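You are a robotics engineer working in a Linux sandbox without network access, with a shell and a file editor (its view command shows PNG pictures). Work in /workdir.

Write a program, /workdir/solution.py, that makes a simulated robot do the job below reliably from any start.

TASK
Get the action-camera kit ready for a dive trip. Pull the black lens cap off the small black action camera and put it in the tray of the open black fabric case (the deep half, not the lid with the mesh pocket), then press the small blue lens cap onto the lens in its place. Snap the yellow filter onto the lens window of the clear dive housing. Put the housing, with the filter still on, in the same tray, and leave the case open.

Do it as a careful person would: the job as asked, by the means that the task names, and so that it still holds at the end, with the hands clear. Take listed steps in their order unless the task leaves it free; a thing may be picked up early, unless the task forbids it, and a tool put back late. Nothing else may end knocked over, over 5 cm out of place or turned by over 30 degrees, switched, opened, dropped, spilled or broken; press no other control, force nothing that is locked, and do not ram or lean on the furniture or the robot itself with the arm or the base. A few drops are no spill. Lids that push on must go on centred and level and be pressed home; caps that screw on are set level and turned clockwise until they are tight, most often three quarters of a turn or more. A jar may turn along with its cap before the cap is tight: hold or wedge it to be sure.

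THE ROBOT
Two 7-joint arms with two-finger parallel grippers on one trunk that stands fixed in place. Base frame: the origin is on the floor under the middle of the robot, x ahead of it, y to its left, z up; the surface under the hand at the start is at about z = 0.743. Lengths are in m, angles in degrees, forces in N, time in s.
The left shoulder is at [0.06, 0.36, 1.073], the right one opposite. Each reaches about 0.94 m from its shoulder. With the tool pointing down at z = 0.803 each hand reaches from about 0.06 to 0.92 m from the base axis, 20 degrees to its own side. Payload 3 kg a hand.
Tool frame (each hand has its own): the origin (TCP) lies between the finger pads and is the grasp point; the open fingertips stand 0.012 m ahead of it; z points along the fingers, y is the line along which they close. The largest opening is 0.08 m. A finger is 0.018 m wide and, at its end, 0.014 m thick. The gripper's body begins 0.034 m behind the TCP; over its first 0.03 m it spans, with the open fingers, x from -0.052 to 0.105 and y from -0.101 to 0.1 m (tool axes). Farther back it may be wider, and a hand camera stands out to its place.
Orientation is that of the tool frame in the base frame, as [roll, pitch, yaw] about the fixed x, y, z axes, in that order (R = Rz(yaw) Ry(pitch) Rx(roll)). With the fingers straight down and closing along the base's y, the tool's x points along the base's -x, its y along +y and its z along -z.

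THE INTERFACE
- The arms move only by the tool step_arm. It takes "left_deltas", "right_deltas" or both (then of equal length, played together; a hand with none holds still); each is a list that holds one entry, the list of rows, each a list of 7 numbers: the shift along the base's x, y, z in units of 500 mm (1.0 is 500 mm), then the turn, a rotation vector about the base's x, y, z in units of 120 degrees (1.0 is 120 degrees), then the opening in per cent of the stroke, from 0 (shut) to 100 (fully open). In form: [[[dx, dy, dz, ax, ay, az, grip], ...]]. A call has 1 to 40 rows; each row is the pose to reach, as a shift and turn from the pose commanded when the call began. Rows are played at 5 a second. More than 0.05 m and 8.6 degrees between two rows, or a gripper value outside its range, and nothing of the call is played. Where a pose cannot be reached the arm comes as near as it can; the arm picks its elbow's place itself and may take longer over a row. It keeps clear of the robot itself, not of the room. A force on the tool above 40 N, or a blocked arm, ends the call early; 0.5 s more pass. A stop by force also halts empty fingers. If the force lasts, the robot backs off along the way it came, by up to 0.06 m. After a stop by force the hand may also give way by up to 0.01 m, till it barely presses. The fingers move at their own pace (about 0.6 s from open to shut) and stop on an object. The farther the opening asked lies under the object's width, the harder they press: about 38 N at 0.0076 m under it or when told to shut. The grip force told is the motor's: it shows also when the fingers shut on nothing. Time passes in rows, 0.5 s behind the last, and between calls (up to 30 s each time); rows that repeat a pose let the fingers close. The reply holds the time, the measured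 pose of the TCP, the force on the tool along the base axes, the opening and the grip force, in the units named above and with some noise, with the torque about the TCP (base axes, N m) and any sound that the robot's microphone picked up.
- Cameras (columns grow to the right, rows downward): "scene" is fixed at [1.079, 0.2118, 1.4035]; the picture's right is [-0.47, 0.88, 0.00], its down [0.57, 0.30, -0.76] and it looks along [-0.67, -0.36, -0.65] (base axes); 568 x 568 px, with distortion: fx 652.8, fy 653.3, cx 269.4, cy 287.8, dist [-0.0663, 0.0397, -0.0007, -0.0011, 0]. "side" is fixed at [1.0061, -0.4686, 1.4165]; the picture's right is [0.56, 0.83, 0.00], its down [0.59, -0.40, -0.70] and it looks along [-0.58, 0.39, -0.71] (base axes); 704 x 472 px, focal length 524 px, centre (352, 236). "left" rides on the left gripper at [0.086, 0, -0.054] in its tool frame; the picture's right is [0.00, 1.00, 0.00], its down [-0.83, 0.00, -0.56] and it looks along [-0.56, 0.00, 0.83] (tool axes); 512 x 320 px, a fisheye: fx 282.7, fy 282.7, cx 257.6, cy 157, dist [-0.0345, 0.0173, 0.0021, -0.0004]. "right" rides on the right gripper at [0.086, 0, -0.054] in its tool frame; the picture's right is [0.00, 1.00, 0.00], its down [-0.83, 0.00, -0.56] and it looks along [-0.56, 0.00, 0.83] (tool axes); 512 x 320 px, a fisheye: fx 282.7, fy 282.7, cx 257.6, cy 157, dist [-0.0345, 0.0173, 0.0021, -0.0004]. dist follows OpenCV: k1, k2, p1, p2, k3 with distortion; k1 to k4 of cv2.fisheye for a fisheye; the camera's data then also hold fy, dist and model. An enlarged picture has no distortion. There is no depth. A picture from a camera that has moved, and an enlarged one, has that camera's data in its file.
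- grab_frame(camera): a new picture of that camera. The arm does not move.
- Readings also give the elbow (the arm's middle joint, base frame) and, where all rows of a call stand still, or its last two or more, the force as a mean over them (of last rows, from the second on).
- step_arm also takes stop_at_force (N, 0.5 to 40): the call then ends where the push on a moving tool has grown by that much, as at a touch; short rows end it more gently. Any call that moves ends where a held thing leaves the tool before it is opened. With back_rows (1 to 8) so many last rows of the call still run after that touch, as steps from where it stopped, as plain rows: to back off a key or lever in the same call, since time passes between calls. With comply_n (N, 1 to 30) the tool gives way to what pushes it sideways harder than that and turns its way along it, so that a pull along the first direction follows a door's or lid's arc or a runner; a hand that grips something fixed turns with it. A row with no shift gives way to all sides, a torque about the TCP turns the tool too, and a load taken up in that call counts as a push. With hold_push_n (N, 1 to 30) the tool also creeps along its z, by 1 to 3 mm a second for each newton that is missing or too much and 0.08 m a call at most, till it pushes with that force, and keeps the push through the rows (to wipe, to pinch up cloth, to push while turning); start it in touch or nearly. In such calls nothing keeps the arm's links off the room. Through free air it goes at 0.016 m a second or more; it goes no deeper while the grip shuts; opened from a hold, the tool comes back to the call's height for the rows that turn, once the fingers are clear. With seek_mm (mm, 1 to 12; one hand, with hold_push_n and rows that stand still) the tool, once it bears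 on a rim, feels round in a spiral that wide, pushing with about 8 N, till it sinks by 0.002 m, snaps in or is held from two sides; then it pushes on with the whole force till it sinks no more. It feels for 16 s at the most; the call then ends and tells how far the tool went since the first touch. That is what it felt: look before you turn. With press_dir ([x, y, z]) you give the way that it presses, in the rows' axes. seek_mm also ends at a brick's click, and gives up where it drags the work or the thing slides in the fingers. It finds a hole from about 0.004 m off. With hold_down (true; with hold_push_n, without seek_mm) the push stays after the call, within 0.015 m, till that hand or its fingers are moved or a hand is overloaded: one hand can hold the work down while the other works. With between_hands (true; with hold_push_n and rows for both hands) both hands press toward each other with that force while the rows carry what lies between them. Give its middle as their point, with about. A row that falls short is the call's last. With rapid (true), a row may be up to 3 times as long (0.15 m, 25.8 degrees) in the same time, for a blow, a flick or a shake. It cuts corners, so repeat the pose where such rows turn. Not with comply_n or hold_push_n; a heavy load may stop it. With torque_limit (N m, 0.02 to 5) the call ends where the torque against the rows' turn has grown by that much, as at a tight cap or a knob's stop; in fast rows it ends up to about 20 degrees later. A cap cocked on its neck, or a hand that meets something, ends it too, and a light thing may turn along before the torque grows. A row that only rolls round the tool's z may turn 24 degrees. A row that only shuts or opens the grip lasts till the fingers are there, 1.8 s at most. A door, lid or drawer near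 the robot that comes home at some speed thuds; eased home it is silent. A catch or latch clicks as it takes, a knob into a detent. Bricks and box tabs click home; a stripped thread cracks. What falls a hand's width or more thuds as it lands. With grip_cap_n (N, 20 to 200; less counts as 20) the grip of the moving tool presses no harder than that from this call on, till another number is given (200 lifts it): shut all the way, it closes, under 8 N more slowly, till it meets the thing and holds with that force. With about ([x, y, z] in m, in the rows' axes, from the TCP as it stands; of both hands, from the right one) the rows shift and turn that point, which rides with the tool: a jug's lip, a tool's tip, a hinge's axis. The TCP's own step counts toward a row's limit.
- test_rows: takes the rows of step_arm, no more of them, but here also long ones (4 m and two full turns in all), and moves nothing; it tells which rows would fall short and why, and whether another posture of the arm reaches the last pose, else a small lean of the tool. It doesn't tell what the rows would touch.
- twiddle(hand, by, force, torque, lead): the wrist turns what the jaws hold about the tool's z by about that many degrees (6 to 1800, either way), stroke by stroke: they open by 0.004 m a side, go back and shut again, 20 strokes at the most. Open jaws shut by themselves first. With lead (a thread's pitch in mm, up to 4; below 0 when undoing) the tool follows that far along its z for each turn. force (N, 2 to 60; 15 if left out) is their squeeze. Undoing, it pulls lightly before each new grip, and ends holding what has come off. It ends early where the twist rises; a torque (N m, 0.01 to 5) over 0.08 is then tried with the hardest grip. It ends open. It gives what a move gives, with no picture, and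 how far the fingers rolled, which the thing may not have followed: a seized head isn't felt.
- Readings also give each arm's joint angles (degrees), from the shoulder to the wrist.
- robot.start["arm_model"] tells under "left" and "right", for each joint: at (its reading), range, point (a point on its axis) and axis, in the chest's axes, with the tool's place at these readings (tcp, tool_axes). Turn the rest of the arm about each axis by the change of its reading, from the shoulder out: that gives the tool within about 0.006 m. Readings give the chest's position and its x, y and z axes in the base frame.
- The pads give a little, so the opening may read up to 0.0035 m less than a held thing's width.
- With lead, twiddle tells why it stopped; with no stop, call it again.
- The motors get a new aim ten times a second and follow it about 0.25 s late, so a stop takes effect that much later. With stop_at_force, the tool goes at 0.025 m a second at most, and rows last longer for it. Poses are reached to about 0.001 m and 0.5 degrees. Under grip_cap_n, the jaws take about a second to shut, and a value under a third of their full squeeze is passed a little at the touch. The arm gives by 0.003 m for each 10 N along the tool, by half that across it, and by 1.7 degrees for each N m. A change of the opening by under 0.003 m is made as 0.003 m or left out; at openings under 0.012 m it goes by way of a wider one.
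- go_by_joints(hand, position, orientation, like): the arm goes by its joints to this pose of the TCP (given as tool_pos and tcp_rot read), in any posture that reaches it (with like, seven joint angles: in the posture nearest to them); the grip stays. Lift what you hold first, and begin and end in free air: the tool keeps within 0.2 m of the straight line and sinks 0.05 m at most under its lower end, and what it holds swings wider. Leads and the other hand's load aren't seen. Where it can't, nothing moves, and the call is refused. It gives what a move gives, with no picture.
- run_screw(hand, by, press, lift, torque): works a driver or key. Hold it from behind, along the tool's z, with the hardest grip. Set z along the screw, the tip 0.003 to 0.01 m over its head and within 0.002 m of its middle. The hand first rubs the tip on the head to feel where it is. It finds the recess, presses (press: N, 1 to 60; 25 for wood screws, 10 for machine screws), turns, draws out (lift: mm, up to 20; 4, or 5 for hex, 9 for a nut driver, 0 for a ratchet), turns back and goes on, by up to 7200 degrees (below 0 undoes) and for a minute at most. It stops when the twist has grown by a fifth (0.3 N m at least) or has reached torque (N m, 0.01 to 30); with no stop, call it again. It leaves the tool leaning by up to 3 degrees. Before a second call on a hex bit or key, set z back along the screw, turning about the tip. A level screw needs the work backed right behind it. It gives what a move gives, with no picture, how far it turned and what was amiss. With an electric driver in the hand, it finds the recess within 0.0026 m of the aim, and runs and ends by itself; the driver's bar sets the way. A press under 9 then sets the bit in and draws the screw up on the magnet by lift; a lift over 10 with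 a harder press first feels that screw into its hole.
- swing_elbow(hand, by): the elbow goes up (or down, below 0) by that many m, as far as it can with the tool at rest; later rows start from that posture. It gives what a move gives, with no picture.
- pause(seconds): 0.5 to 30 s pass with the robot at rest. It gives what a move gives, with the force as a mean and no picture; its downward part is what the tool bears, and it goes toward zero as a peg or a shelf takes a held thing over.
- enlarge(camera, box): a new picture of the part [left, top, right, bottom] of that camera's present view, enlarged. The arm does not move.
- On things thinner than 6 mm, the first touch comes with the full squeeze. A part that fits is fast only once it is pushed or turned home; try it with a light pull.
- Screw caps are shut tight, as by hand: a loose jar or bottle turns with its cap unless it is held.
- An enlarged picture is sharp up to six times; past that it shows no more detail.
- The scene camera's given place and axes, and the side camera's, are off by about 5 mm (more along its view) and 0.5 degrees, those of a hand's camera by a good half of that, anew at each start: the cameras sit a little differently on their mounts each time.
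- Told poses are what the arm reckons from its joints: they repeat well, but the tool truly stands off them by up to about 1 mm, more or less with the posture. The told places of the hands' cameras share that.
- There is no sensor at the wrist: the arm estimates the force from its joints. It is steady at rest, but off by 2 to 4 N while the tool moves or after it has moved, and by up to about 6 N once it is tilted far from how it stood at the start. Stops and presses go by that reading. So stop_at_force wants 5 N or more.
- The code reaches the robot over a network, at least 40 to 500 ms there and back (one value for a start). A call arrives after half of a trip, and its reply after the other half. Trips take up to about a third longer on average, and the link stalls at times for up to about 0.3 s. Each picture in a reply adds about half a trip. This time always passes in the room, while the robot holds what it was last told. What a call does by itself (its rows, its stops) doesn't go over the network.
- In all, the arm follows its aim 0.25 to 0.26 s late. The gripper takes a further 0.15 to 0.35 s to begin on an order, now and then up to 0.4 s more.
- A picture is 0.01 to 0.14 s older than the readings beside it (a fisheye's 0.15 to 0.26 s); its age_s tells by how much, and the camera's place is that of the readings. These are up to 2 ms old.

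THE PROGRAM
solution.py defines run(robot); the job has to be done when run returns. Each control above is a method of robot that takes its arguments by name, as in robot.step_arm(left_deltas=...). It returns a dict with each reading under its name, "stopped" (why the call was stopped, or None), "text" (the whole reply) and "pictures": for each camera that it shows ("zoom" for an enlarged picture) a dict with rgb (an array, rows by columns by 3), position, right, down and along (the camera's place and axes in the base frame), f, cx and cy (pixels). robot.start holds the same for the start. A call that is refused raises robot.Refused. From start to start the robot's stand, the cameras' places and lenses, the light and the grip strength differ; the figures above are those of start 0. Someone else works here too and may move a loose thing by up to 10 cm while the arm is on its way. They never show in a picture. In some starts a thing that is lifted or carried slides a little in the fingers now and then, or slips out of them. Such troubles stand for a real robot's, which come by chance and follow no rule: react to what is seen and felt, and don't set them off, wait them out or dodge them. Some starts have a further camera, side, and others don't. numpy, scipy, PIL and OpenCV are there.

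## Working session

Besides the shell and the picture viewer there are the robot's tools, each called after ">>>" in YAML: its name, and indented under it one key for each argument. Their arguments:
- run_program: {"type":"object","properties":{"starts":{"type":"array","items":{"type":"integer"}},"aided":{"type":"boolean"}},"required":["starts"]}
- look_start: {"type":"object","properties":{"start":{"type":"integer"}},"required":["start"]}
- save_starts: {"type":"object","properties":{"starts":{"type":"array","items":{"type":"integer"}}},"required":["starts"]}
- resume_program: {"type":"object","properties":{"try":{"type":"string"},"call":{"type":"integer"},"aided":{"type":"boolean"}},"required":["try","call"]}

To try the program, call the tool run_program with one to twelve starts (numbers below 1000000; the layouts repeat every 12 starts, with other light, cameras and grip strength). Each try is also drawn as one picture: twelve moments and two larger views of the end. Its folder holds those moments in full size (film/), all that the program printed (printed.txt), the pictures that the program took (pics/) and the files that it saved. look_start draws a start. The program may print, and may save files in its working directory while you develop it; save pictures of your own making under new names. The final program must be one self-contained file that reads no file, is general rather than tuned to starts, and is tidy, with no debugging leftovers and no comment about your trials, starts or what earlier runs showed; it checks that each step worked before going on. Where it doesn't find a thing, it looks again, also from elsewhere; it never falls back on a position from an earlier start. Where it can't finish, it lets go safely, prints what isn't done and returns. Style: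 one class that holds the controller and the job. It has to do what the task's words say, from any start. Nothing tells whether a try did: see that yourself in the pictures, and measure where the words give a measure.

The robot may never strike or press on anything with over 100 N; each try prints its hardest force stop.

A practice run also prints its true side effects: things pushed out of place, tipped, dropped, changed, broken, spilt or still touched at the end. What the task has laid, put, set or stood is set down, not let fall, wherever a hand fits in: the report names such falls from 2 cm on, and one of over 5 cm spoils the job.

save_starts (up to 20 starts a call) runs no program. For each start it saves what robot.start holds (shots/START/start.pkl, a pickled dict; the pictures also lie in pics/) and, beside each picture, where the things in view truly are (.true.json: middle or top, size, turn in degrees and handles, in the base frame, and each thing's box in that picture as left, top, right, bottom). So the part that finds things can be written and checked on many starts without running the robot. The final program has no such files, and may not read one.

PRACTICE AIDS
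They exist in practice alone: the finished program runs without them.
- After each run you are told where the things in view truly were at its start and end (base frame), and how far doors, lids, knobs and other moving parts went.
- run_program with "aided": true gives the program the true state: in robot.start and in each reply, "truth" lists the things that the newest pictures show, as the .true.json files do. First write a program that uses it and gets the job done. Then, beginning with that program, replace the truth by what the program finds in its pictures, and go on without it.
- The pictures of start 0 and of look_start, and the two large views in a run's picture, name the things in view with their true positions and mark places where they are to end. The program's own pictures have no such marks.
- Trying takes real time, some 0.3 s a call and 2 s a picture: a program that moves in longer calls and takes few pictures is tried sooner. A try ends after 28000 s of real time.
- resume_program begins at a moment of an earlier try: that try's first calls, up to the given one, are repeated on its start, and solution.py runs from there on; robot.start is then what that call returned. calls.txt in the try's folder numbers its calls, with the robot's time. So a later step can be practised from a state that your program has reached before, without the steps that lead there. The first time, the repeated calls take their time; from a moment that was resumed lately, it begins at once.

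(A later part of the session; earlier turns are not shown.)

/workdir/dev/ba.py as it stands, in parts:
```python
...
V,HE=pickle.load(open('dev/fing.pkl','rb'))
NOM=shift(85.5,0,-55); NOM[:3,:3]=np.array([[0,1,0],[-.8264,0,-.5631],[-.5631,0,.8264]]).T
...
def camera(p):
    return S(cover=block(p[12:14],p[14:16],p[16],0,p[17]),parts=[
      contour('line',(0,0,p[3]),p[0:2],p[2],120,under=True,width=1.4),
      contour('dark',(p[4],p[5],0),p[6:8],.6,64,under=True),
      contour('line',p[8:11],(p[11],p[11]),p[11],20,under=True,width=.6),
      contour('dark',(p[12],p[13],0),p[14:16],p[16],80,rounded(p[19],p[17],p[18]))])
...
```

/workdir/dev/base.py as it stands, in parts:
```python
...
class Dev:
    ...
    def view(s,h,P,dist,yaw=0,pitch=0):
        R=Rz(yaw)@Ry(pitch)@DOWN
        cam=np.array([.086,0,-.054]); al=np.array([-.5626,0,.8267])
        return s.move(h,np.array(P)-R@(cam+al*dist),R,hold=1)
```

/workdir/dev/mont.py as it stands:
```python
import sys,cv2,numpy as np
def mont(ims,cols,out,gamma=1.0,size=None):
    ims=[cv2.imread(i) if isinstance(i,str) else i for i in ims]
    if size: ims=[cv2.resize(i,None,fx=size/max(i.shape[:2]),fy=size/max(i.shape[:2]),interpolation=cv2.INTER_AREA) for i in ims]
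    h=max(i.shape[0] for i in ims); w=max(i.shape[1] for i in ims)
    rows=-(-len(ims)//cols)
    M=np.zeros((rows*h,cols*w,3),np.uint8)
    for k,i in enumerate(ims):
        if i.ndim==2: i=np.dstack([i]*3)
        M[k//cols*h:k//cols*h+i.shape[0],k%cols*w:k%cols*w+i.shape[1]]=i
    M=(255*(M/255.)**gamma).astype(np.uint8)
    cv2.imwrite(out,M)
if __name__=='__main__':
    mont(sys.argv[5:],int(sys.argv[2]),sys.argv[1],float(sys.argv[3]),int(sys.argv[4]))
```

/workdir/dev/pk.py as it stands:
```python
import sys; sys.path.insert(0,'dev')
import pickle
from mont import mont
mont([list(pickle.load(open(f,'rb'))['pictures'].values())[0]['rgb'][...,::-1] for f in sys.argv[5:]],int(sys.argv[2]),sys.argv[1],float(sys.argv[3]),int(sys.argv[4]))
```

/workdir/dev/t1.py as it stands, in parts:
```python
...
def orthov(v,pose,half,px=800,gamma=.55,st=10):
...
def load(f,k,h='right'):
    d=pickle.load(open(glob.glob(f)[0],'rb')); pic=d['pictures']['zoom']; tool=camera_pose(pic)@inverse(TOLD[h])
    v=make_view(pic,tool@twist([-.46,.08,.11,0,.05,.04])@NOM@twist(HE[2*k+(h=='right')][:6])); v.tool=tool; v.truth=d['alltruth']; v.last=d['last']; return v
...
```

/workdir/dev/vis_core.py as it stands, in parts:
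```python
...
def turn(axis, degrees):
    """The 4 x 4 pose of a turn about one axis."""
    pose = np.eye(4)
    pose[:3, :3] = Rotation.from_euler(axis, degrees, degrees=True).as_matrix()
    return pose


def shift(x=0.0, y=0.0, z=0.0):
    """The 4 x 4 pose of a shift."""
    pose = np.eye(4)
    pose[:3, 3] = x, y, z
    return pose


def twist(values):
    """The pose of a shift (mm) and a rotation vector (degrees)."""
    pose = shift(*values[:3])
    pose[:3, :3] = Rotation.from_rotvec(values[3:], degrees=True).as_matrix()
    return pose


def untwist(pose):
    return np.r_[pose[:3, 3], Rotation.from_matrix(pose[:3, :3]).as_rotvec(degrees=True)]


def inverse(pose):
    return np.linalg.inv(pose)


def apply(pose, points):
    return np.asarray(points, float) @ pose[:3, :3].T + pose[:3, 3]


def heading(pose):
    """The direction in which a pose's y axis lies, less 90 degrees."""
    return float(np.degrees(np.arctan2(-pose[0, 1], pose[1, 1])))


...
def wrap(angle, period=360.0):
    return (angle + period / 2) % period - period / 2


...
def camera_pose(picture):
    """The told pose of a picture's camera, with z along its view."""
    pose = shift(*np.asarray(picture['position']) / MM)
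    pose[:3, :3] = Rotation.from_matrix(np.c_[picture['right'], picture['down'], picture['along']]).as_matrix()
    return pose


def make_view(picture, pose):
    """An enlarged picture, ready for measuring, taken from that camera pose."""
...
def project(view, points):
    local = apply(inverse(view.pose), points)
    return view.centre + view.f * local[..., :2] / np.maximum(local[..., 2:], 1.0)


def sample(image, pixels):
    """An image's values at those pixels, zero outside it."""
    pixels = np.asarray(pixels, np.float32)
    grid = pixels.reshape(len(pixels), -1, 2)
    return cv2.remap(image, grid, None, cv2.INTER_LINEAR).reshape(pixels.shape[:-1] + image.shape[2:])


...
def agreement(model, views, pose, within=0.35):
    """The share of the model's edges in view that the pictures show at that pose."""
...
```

View /workdir/dev/out/a.png

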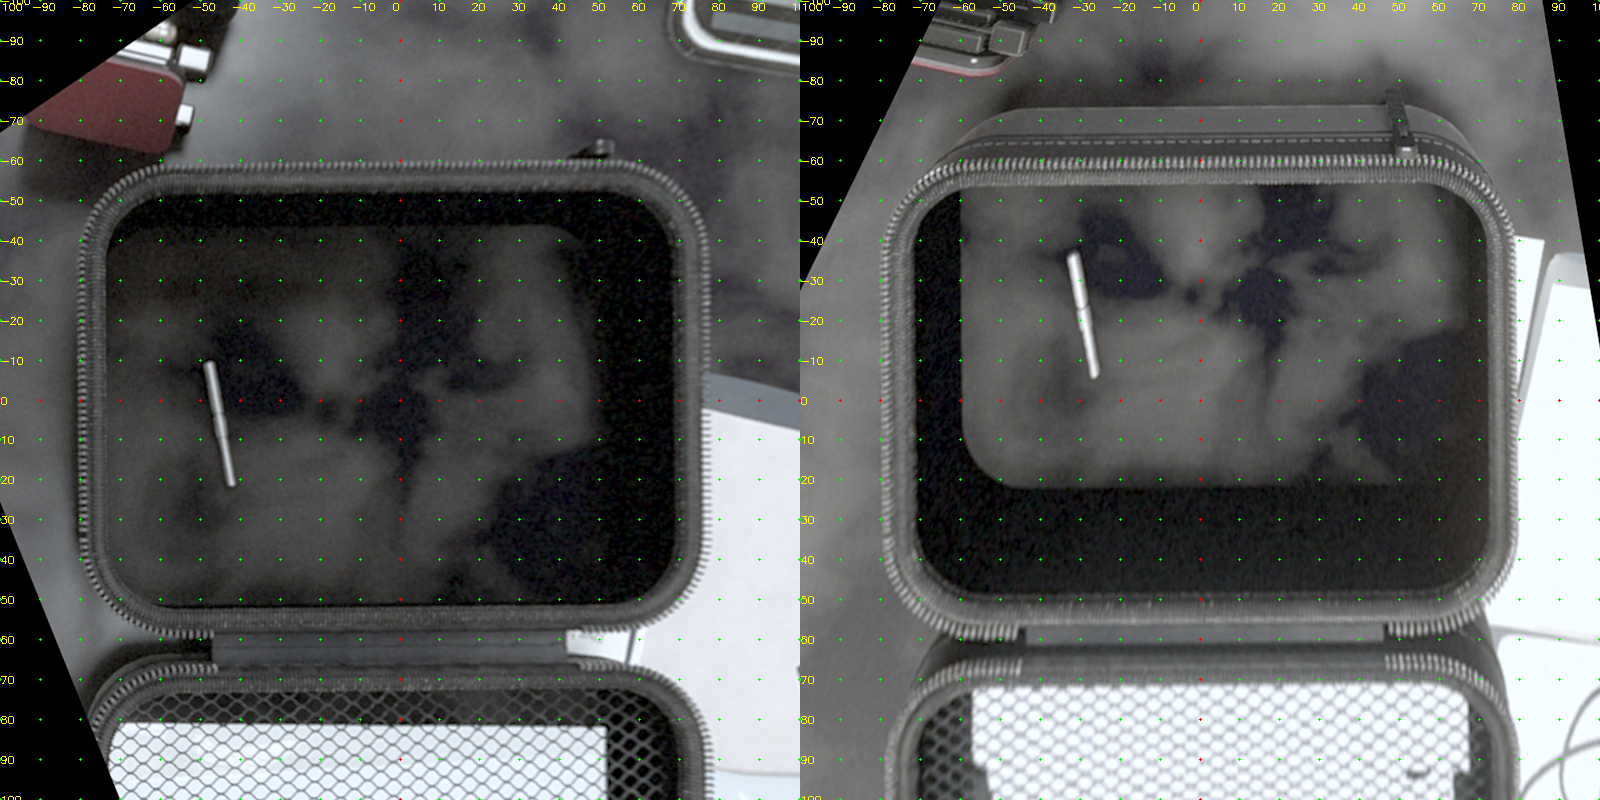

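```bash
cd /workdir && cat > dev/t2.py <<'EOF'
from t1 import *
vs=[load('runs/007_start0/d021*',0),load('runs/007_start0/d023*',0),load('runs/007_start0/d011*',0),load('runs/007_start0/d013*',0)]
ims=[]
for v,n,dz in zip(vs,['clear dive housing']*2+['action camera']*2,(-7,-7,10,10)):
    t=v.truth[n]; pose=shift(*np.array(t['centre'])*1e3)@turn('z',t['yaw']+90)@shift(0,0,dz)
    print(apply(inverse(pose),v.pose[:3,3]))
    ims.append(orthov(v,pose,65,600))
mont(ims,2,'dev/out/a.png')
EOF
python3 dev/t2.py
```

```text
[-125.82    1.76  129.6 ]
[ 54.73 -45.84 173.54]
[-37.92  16.52 202.31]
[ 48.79 -27.67 170.44]
```

View /workdir/dev/out/a.png

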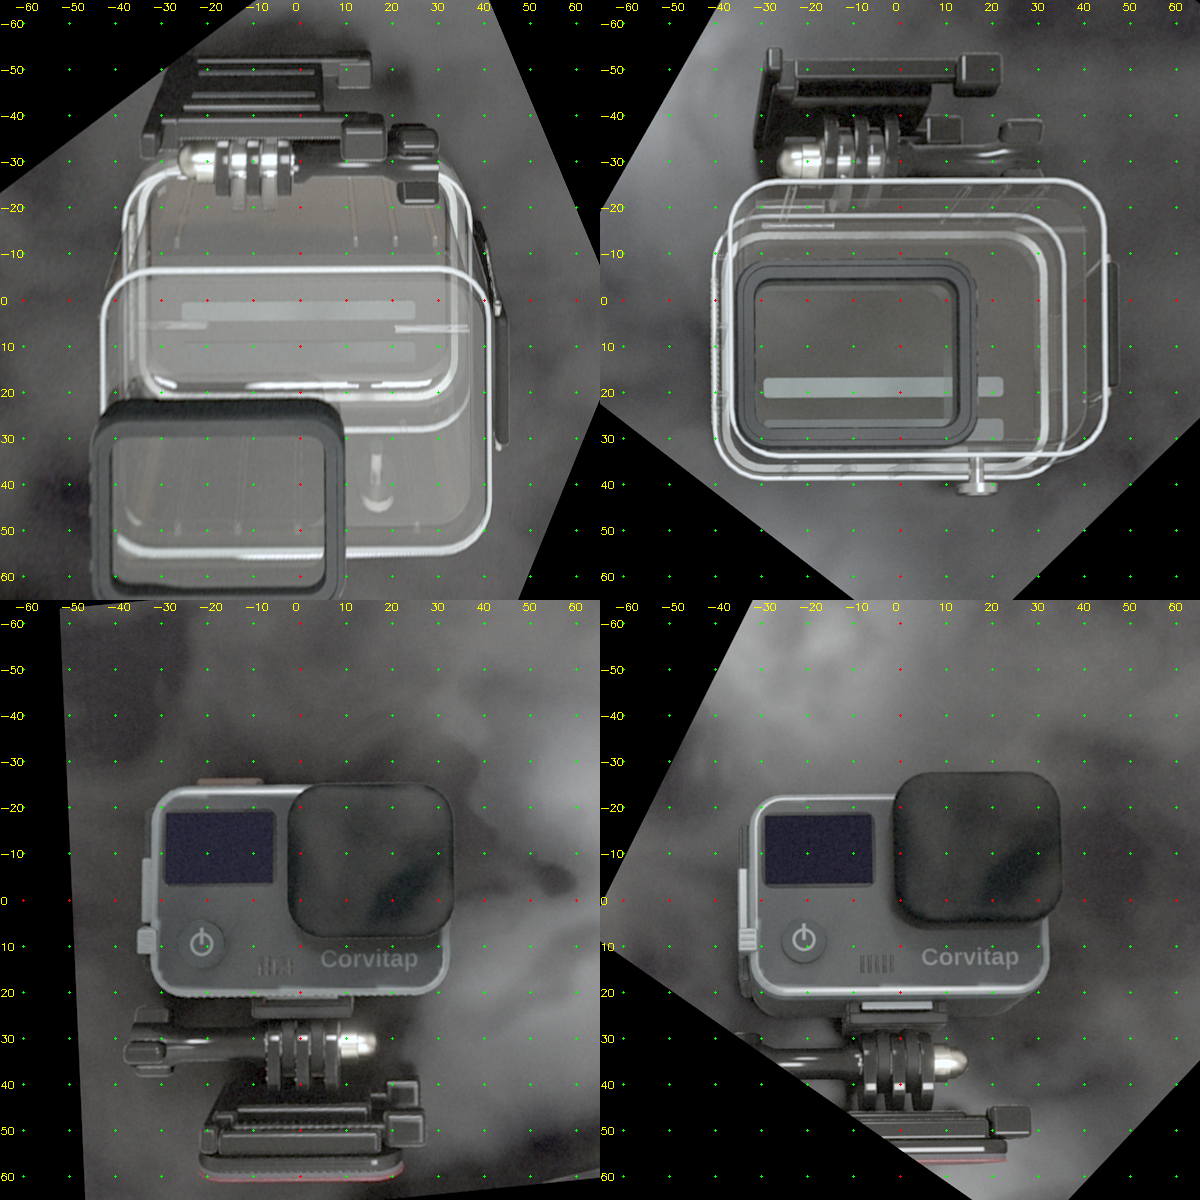

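```bash
cd /workdir && python3 dev/pk.py dev/out/a.png 3 0.65 480 runs/005_start0/d005* runs/005_start0/d007* runs/006_start0/d007* runs/006_start0/d010* runs/006_start0/d012* runs/006_start0/d014*; python3 - <<'EOF'
import pickle,numpy as np
st=pickle.load(open('/workdir/shots/0/start.pkl','rb'))
print(st['arm_model']['left'])
print(st['text'][:1500])
EOF
```

```text
{'at': [21.1, -8.41, 4.82, 135.17, 0.95, 53.23, 25.28], 'range': [[-164.0, 164.0], [-99.0, 99.0], [-164.0, 164.0], [6.0, 174.0], [-164.0, 164.0], [-33.0, 179.0], [-209.0, 119.0]], 'point': [[0.06, 0.36, 0.0], [0.06, 0.36, 0.0], [0.0169, 0.3766, 0.3126], [0.0903, 0.3409, 0.3246], [0.4123, 0.187, 0.1607], [0.4123, 0.187, 0.1607], [0.4918, 0.1493, 0.0537]], 'axis': [[0.0, 0.0, -1.0], [0.3599, 0.933, 0.0], [0.1364, -0.0526, -0.9893], [0.4363, 0.8997, 0.0123], [-0.7238, 0.3428, 0.5989], [0.4274, 0.9041, -0.001], [0.0006, 0.0008, 1.0]], 'slides': [False, False, False, False, False, False, False], 'tcp': [0.4917, 0.1492, -0.0463], 'tool_axes': [[-1.0, 0.0004, 0.0006], [0.0004, 1.0, -0.0008], [-0.0006, -0.0008, -1.0]]}
t: 0.0
left_tool_pos: [0.4919, 0.1493, 1.0268]
left_tcp_rot: [-180.0, 0.0, -180.0]
left_force: [0.0, 0.0, 0.0]
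left_wrist_torque: [0.0, 0.0, 0.0]
left_grip_width: 0.0799
left_finger_force: 0.1
left_joint angles: [21.1, -8.4, 4.8, 135.2, 0.9, 53.2, 25.3]
left_elbow: [0.09, 0.341, 1.398]
right_tool_pos: [0.4149, -0.3101, 1.0078]
right_tcp_rot: [180.0, -0.1, -179.9]
right_force: [0.0, 0.0, 0.0]
right_wrist_torque: [0.0, 0.0, 0.0]
right_grip_width: 0.0799
right_finger_force: 0.1
right_joint angles: [3.9, -29.0, 4.2, 157.4, 2.6, 51.7, 5.9]
right_elbow: [-0.0222, -0.3602, 1.389]
chest position: [0.0001, -0.0001, 1.0729]
chest axes: [[1.0, -0.0005, 0.0], [0.0005, 1.0, 0.0], [0.0, 0.0, 1.0]]
```

View /workdir/dev/out/a.png

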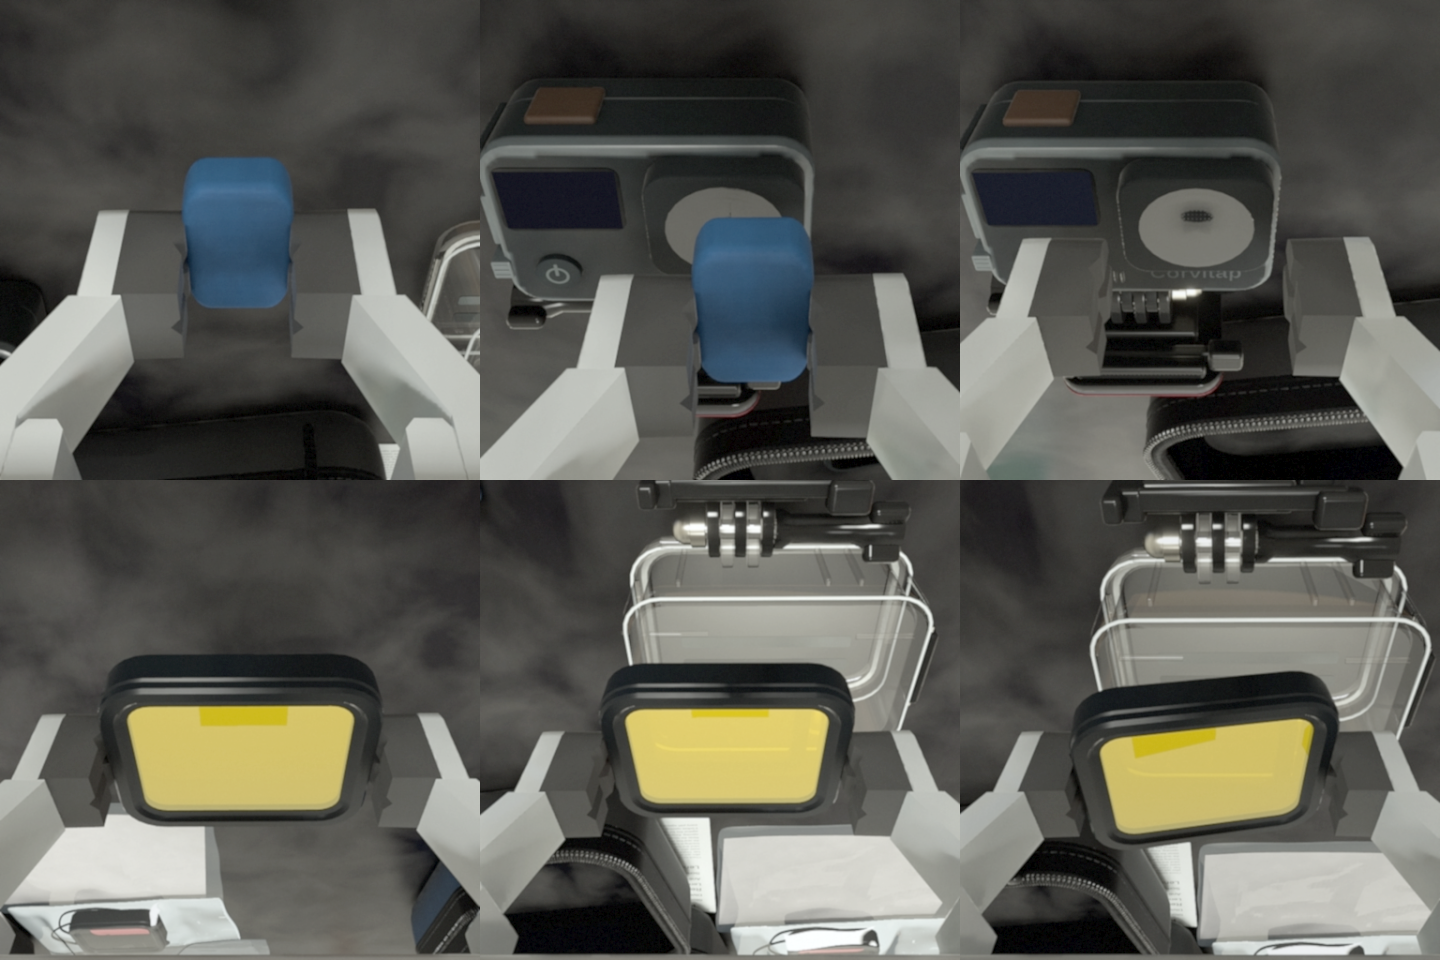

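```bash
cd /workdir && cat > dev/vis_more.py <<'EOF'


def on_level(view, pixels, height):
    """Where the rays through those pixels meet a level plane."""
    rays = np.c_[(np.asarray(pixels) - view.centre) / view.f, np.ones(len(pixels))] @ view.pose[:3, :3].T
    return view.pose[:3, 3] + rays * (view.pose[2, 3] - height) / np.maximum(-rays[:, 2:], 0.3)


def edge_map(view, height):
    """The directions of a view's edges on a level plane, a mm to the cell, and the map's corner."""
    rows, columns = view.grey.shape
    corners = on_level(view, [(0, 0), (columns, 0), (0, rows), (columns, rows)], height)[:, :2]
    low, high = corners.min(axis=0).round(), corners.max(axis=0).round()
    x, y = np.mgrid[low[0]:high[0], low[1]:high[1]]
    pixels = project(view, np.dstack([x, y, np.full(x.shape, height)]))
    grey = cv2.GaussianBlur(sample(cv2.blur(view.grey, (3, 3)), pixels), (0, 0), 0.6)
    clear = cv2.erode(sample(view.clear, pixels), np.ones((7, 7), np.uint8))
    dx, dy = np.gradient(grey)
    weight = clear / (dx ** 2 + dy ** 2 + (0.03 * grey + 0.4 * view.grain) ** 2)
    directions = np.dstack([dx ** 2 - dy ** 2, 2 * dx * dy]) * weight[..., None]
    return cv2.GaussianBlur(directions, (0, 0), 0.8), low


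def candidates(model, view, surface, count=5):
    """Rough poses, with their scores, at which the model may lie on a level surface."""
    height = surface + model.rest[2, 3] + model.level
    directions, corner = edge_map(view, height)
    sight = on_level(view, [np.array(view.grey.shape[::-1]) / 2], height)[0] - view.pose[:3, 3]
    points = np.vstack([part.points + [0, 0, part.profile[:, 1].mean() - model.level] for part in model.parts])
    normals = np.vstack([part.normals for part in model.parts])
    near = np.abs(points[:, 2]) < 10
    size = int(np.linalg.norm(points, axis=1).max()) + 12
    directions = cv2.copyMakeBorder(directions, size, size, size, size, cv2.BORDER_CONSTANT)
    found = []
    for yaw in np.arange(0, model.period, 240 / size):
        spin = turn('z', yaw)
        turned, (nx, ny, _) = apply(spin, points[near]), apply(spin, normals[near]).T
        cells = (turned[:, :2] - turned[:, 2:] * sight[:2] / sight[2]).round().astype(int) + size
        template = np.zeros((2 * size + 1, 2 * size + 1, 2), np.float32)
        np.add.at(template, tuple(cells.clip(0, 2 * size).T), np.c_[nx ** 2 - ny ** 2, 2 * nx * ny] / len(nx))
        scores = cv2.matchTemplate(directions, template, cv2.TM_CCORR)
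        for _ in range(3):
            _, score, _, cell = cv2.minMaxLoc(scores)
            cv2.circle(scores, cell, 8, -1, -1)
            found.append((score, shift(*(corner + cell[::-1]), surface) @ spin @ model.rest))
    best = []
    for score, pose in sorted(found, key=lambda item: -item[0]):
        if len(best) < count and all(gap(pose, other) > 8 or abs(wrap(heading(pose) - heading(other), model.period)) > 25
                                     for _, other in best):
            best.append((score, pose))
    return best


def colour(view, pose, centre, half):
    """The median colour of a level patch of a thing, as far as it is in view."""
    x, y = np.meshgrid(np.linspace(-1, 1, 9) * half[0], np.linspace(-1, 1, 9) * half[1])
    pixels = project(view, apply(pose, np.c_[x.ravel(), y.ravel(), np.zeros(x.size)] + centre))
    seen = sample(view.clear, pixels) > 0
    return np.median(sample(view.rgb, pixels)[seen], axis=0) + 4 if seen.sum() > 8 else np.full(3, np.nan)
EOF
cat > dev/models.py <<'EOF'


# ---------------------------------------------------------------- the hand

def finger_edges(opening):
    """The creases of the two fingers that face the hand's camera, as a model in the tool frame."""
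    corners = np.array([(8.71, 14.25, 9.55), (8.76, 9.41, 9.62), (8.91, 9.35, -5.90), (8.76, 14.34, -5.81),
                        (8.89, 15.56, -5.94), (9.15, 7.98, -6.07), (-9.47, 7.96, -6.13),
                        (10.40, 25.15, -22.62), (10.29, 25.22, -31.89)]) + [0, opening / 2, 0]
    parts = []
    for side in (-1, 1):
        points, tangents = [], []
        for ends in ((0, 1), (1, 2), (3, 0), (5, 6), (7, 4), (8, 7)):
            first, last = corners[list(ends)] * [1, side, 1]
            length = np.linalg.norm(last - first)
            steps = np.arange(0.8, length - 0.7, 0.5)[:, None]
            points.append(first + steps * (last - first) / length)
            tangents.append(np.ones_like(steps) * (last - first) / length)
        points, tangents = np.vstack(points), np.vstack(tangents)
        normals = side * np.cross(points - CAMERA_MOUNT[:3, 3], tangents) / 100
        parts.append(SimpleNamespace(kind='bright', points=points, normals=normals, tangents=tangents,
                                     profile=np.zeros((1, 2)), hole=False, under=False))
    return SimpleNamespace(parts=parts, cover=None)
EOF
cat > dev/t3.py <<'EOF'
from t1 import *
import time
CAMERA_MOUNT=NOM
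exec(open('dev/vis_more.py').read()); exec(open('dev/models.py').read())
rng=np.random.default_rng(0)
for k,s in enumerate((0,1,3)):
  for h in ('left','right'):
    ref=twist([-.46,.08,.11,0,.05,.04])@NOM@twist(HE[2*k+(h=='right')][:6])
    fs=sorted(glob.glob(f'runs/007_start{s}/d*_{h}_finger.pkl'))
    for sel in (fs[1:3],fs[3:5]):
        ds=[pickle.load(open(f,'rb')) for f in sel]
        m=finger_edges(ds[0]['last'][h+'_grip_width']*1e3)
        out=[]
        for trial in range(6):
            nom=NOM if trial==0 else ref@twist(rng.normal(size=6)*[3,3,7,.3,.3,.3])
            vs=[make_view(d['pictures']['zoom'],nom) for d in ds]
            t=time.time()
            c=[fit(m,vs,shift(*NOM[:3,:3]@[x,y,z]),[9,9,9,.01,.01,.01],(6,4,3,2,1)) for x,y,z in ((0,0,0),(0,0,9),(0,0,-9),(4,0,0),(-4,0,0),(0,4,0),(0,-4,0))]
            a=[agreement(m,vs,p) for p in c]
            p=fit(m,vs,c[np.argmax(a)],[3,3,3,1,1,1],(1,.5,.3,.3))
            if trial==0: print(s,h,ds[0]['last'][h+'_grip_width'],np.round(a,2),'%.2f'%agreement(m,vs,p,.15),untwist(inverse(p)@nom@inverse(ref)),'%.1fs'%(time.time()-t),end=' ')
            else: out.append(round(agreement(m,vs,p,.15),2))
        print(out)
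EOF
python3 dev/t3.py
```

```text
0 left 0.04 [0.97 0.97 0.97 0.97 0.97 0.97 0.97] 0.96 [ 0.17 -0.07 -0.17  0.11  0.04  0.18] 0.3s [0.96, 0.96, 0.96, 0.96, 0.96]
0 left 0.0799 [0.98 0.98 0.98 0.98 0.98 0.98 0.98] 0.97 [ 0.1   0.02 -0.15  0.14 -0.01  0.18] 0.3s [0.97, 0.97, 0.97, 0.97, 0.97]
0 right 0.04 [0.99 0.99 0.99 0.99 0.99 0.99 0.99] 1.00 [ 0.18 -0.11 -0.17 -0.18  0.03 -0.38] 0.3s [1.0, 1.0, 1.0, 1.0, 1.0]
0 right 0.0799 [0.89 0.87 0.89 0.89 0.89 0.89 0.88] 0.99 [ 0.12 -0.17 -0.16 -0.16 -0.   -0.26] 0.3s [0.99, 0.99, 0.99, 0.99, 0.99]
1 left 0.04 [0.98 0.49 0.98 0.98 0.49 0.98 0.98] 0.98 [ 0.32 -0.06 -0.39  0.11 -0.    0.18] 0.3s [0.98, 0.98, 0.98, 0.98, 0.98]
1 left 0.0799 [0.96 0.15 0.96 0.96 0.49 0.49 0.3 ] 0.96 [ 0.27  0.05 -0.37  0.16  0.05  0.19] 0.3s [0.96, 0.96, 0.96, 0.96, 0.96]
1 right 0.04 [1. 1. 1. 1. 1. 1. 1.] 1.00 [ 0.14 -0.12 -0.14 -0.18  0.01 -0.39] 0.3s [1.0, 1.0, 1.0, 1.0, 1.0]
1 right 0.0799 [0.98 0.3  0.98 0.98 0.98 0.98 0.98] 0.98 [ 0.09 -0.22 -0.12 -0.19  0.   -0.33] 0.3s [0.98, 0.98, 0.98, 0.98, 0.49]
3 left 0.04 [1. 1. 1. 1. 1. 1. 1.] 1.00 [ 0.12 -0.07 -0.16  0.14 -0.01  0.24] 0.3s [1.0, 1.0, 1.0, 1.0, 1.0]
3 left 0.08 [0.92 0.92 0.92 0.92 0.92 0.92 0.92] 0.97 [ 0.15  0.04 -0.2   0.17 -0.02  0.22] 0.3s [0.97, 0.97, 0.97, 0.97, 0.97]
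3 right 0.04 [0.97 0.97 0.97 0.97 0.97 0.97 0.97] 0.96 [ 0.15 -0.11 -0.19 -0.13 -0.02 -0.31] 0.4s [0.96, 0.96, 0.96, 0.96, 0.96]
3 right 0.08 [0.96 0.96 0.96 0.96 0.96 0.96 0.96] 0.96 [ 0.18 -0.2  -0.22 -0.18  0.02 -0.31] 0.3s [0.96, 0.96, 0.96, 0.96, 0.96]
```

```bash
cd /workdir && cat > dev/t4.py <<'EOF'
from t1 import *
print(HE)
for s in (0,1,3,7):
    st=pickle.load(open(f'shots/{s}/start.pkl','rb'))
    for h in ('left','right'):
        T=shift(*np.array(st[h+'_tool_pos'])*1e3); T[:3,:3]=Rotation.from_euler('xyz',st[h+'_tcp_rot'],degrees=True).as_matrix()
        print(s,h,untwist(inverse(NOM)@inverse(T)@camera_pose(st['pictures'][h])))
EOF
python3 dev/t4.py
```

```text
[[ 1.72 -1.94 -3.91 -0.06 -0.03  0.15 -0.14 -1.05]
 [ 2.82  1.13 -1.11 -0.01 -0.39 -0.3  -0.14 -1.05]
 [-1.93  1.06  9.33 -0.2  -0.07  0.12 -0.5  -1.02]
 [-0.11 -0.69  4.97 -0.05 -0.36  0.39 -0.12 -1.02]
 [ 1.08 -1.28 -0.86  0.28  0.16  0.27 -0.19 -1.03]
 [ 0.47 -2.03 -1.98 -0.01 -0.07  0.15 -0.21 -1.06]]
0 left [ 0.2   1.28 -0.1  -0.   -0.06 -0.02]
0 right [ 0.85 -1.08  0.17  0.   -0.   -0.04]
1 left [ 0.35  1.24 -0.06 -0.   -0.06 -0.02]
1 right [ 0.35 -1.03 -0.09  0.03 -0.05 -0.  ]
3 left [ 0.5   1.14 -0.07 -0.02 -0.1  -0.01]
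3 right [ 0.8  -1.28  0.1   0.04 -0.08 -0.05]
7 left [0.1  1.22 0.35 0.06 0.08 0.12]
7 right [ 0.5  -1.36  0.04  0.08  0.07  0.09]
```

```bash
cd /workdir && cat > dev/t3.py <<'EOF'
from t1 import *
import time
CAMERA_MOUNT=NOM
exec(open('dev/vis_more.py').read()); exec(open('dev/models.py').read())
rng=np.random.default_rng(0)
for k,s in enumerate((0,1,3)):
  for h in ('left','right'):
    ref=twist([-.46,.08,.11,0,.05,.04])@NOM@twist(HE[2*k+(h=='right')][:6])
    fs=sorted(glob.glob(f'runs/007_start{s}/d*_{h}_finger.pkl'))
    for sel in ([fs[0],fs[3],fs[4]],):
        ds=[pickle.load(open(f,'rb')) for f in sel]
        m=finger_edges(79.9); m.parts+=finger_edges(-2.06).parts
        out=[]
        for trial in range(6):
            nom=NOM if trial==0 else ref@twist(rng.normal(size=6)*[3,3,7,.3,.3,.3])
            vs=[make_view(d['pictures']['zoom'],nom) for d in ds]
            t=time.time()
            c=[fit(m,vs,shift(*NOM[:3,:3]@[x,y,z]),[9,9,9,.01,.01,.01],(6,4,3,2,1)) for x,y,z in ((0,0,0),(0,0,9),(0,0,-9),(4,0,0),(-4,0,0),(0,4,0),(0,-4,0))]
            a=[agreement(m,vs,p) for p in c]
            p=fit(m,vs,c[np.argmax(a)],[3,3,3,1,1,1],(1,.5,.3,.3))
            if trial==0: print(s,h,np.round(a,2),'%.2f'%agreement(m,vs,p,.15),untwist(inverse(p)@nom@inverse(ref)),'%.1fs'%(time.time()-t),end=' ')
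            else: out.append(round(agreement(m,vs,p,.15),2))
        print(out)
v=load('runs/006_start0/d007*',0,'left')
t=v.truth['action camera']; pose=shift(*np.array(t['centre'])*1e3)@turn('z',t['yaw']+90)@turn('y',-4.5)@shift(-3,-.5,10.5)
m=camera(np.array([21.84,31.78,6.9,-1.5,-9.5,-17.63,7.77,11.83,11.08,-21.1,.76,2.13,-6.96,15.47,15.8,17.3,7.5,6.6,1,.7])); m.parts.pop()
pose=fit(m,[v],pose,[3,3,1,.3,.3,3]); print(untwist(pose),agreement(m,[v],pose))
mont([orthov(v,pose@shift(-6.96,15.47,z),25,600,st=5) for z in (0,5.5)],2,'dev/out/a.png')
EOF
python3 dev/t3.py
```

```text
0 left [0.9 0.9 0.9 0.9 0.9 0.9 0.9] 0.90 [ 0.12 -0.09 -0.15 -0.02  0.01 -0.07] 0.7s [0.9, 0.9, 0.9, 0.9, 0.9]
0 right [0.92 0.91 0.92 0.92 0.92 0.92 0.92] 0.95 [ 0.12 -0.06 -0.15  0.   -0.03 -0.03] 0.7s [0.95, 0.95, 0.95, 0.95, 0.95]
1 left [0.89 0.89 0.89 0.89 0.27 0.89 0.89] 0.88 [ 0.26 -0.08 -0.37  0.   -0.01 -0.06] 0.6s [0.88, 0.88, 0.88, 0.88, 0.88]
1 right [0.89 0.89 0.88 0.89 0.89 0.89 0.89] 0.91 [ 0.1  -0.07 -0.12 -0.01 -0.02 -0.04] 0.6s [0.91, 0.91, 0.91, 0.91, 0.91]
3 left [0.86 0.86 0.87 0.87 0.86 0.86 0.87] 0.89 [ 0.1  -0.09 -0.15 -0.   -0.03 -0.04] 0.6s [0.89, 0.89, 0.89, 0.89, 0.89]
3 right [0.94 0.94 0.94 0.94 0.94 0.94 0.94] 0.94 [ 0.11 -0.07 -0.17  0.   -0.07 -0.04] 0.7s [0.94, 0.94, 0.94, 0.94, 0.94]
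[ 612.07 -220.79  770.39   -0.16   -4.49   -2.61] 0.5521472392638037
```

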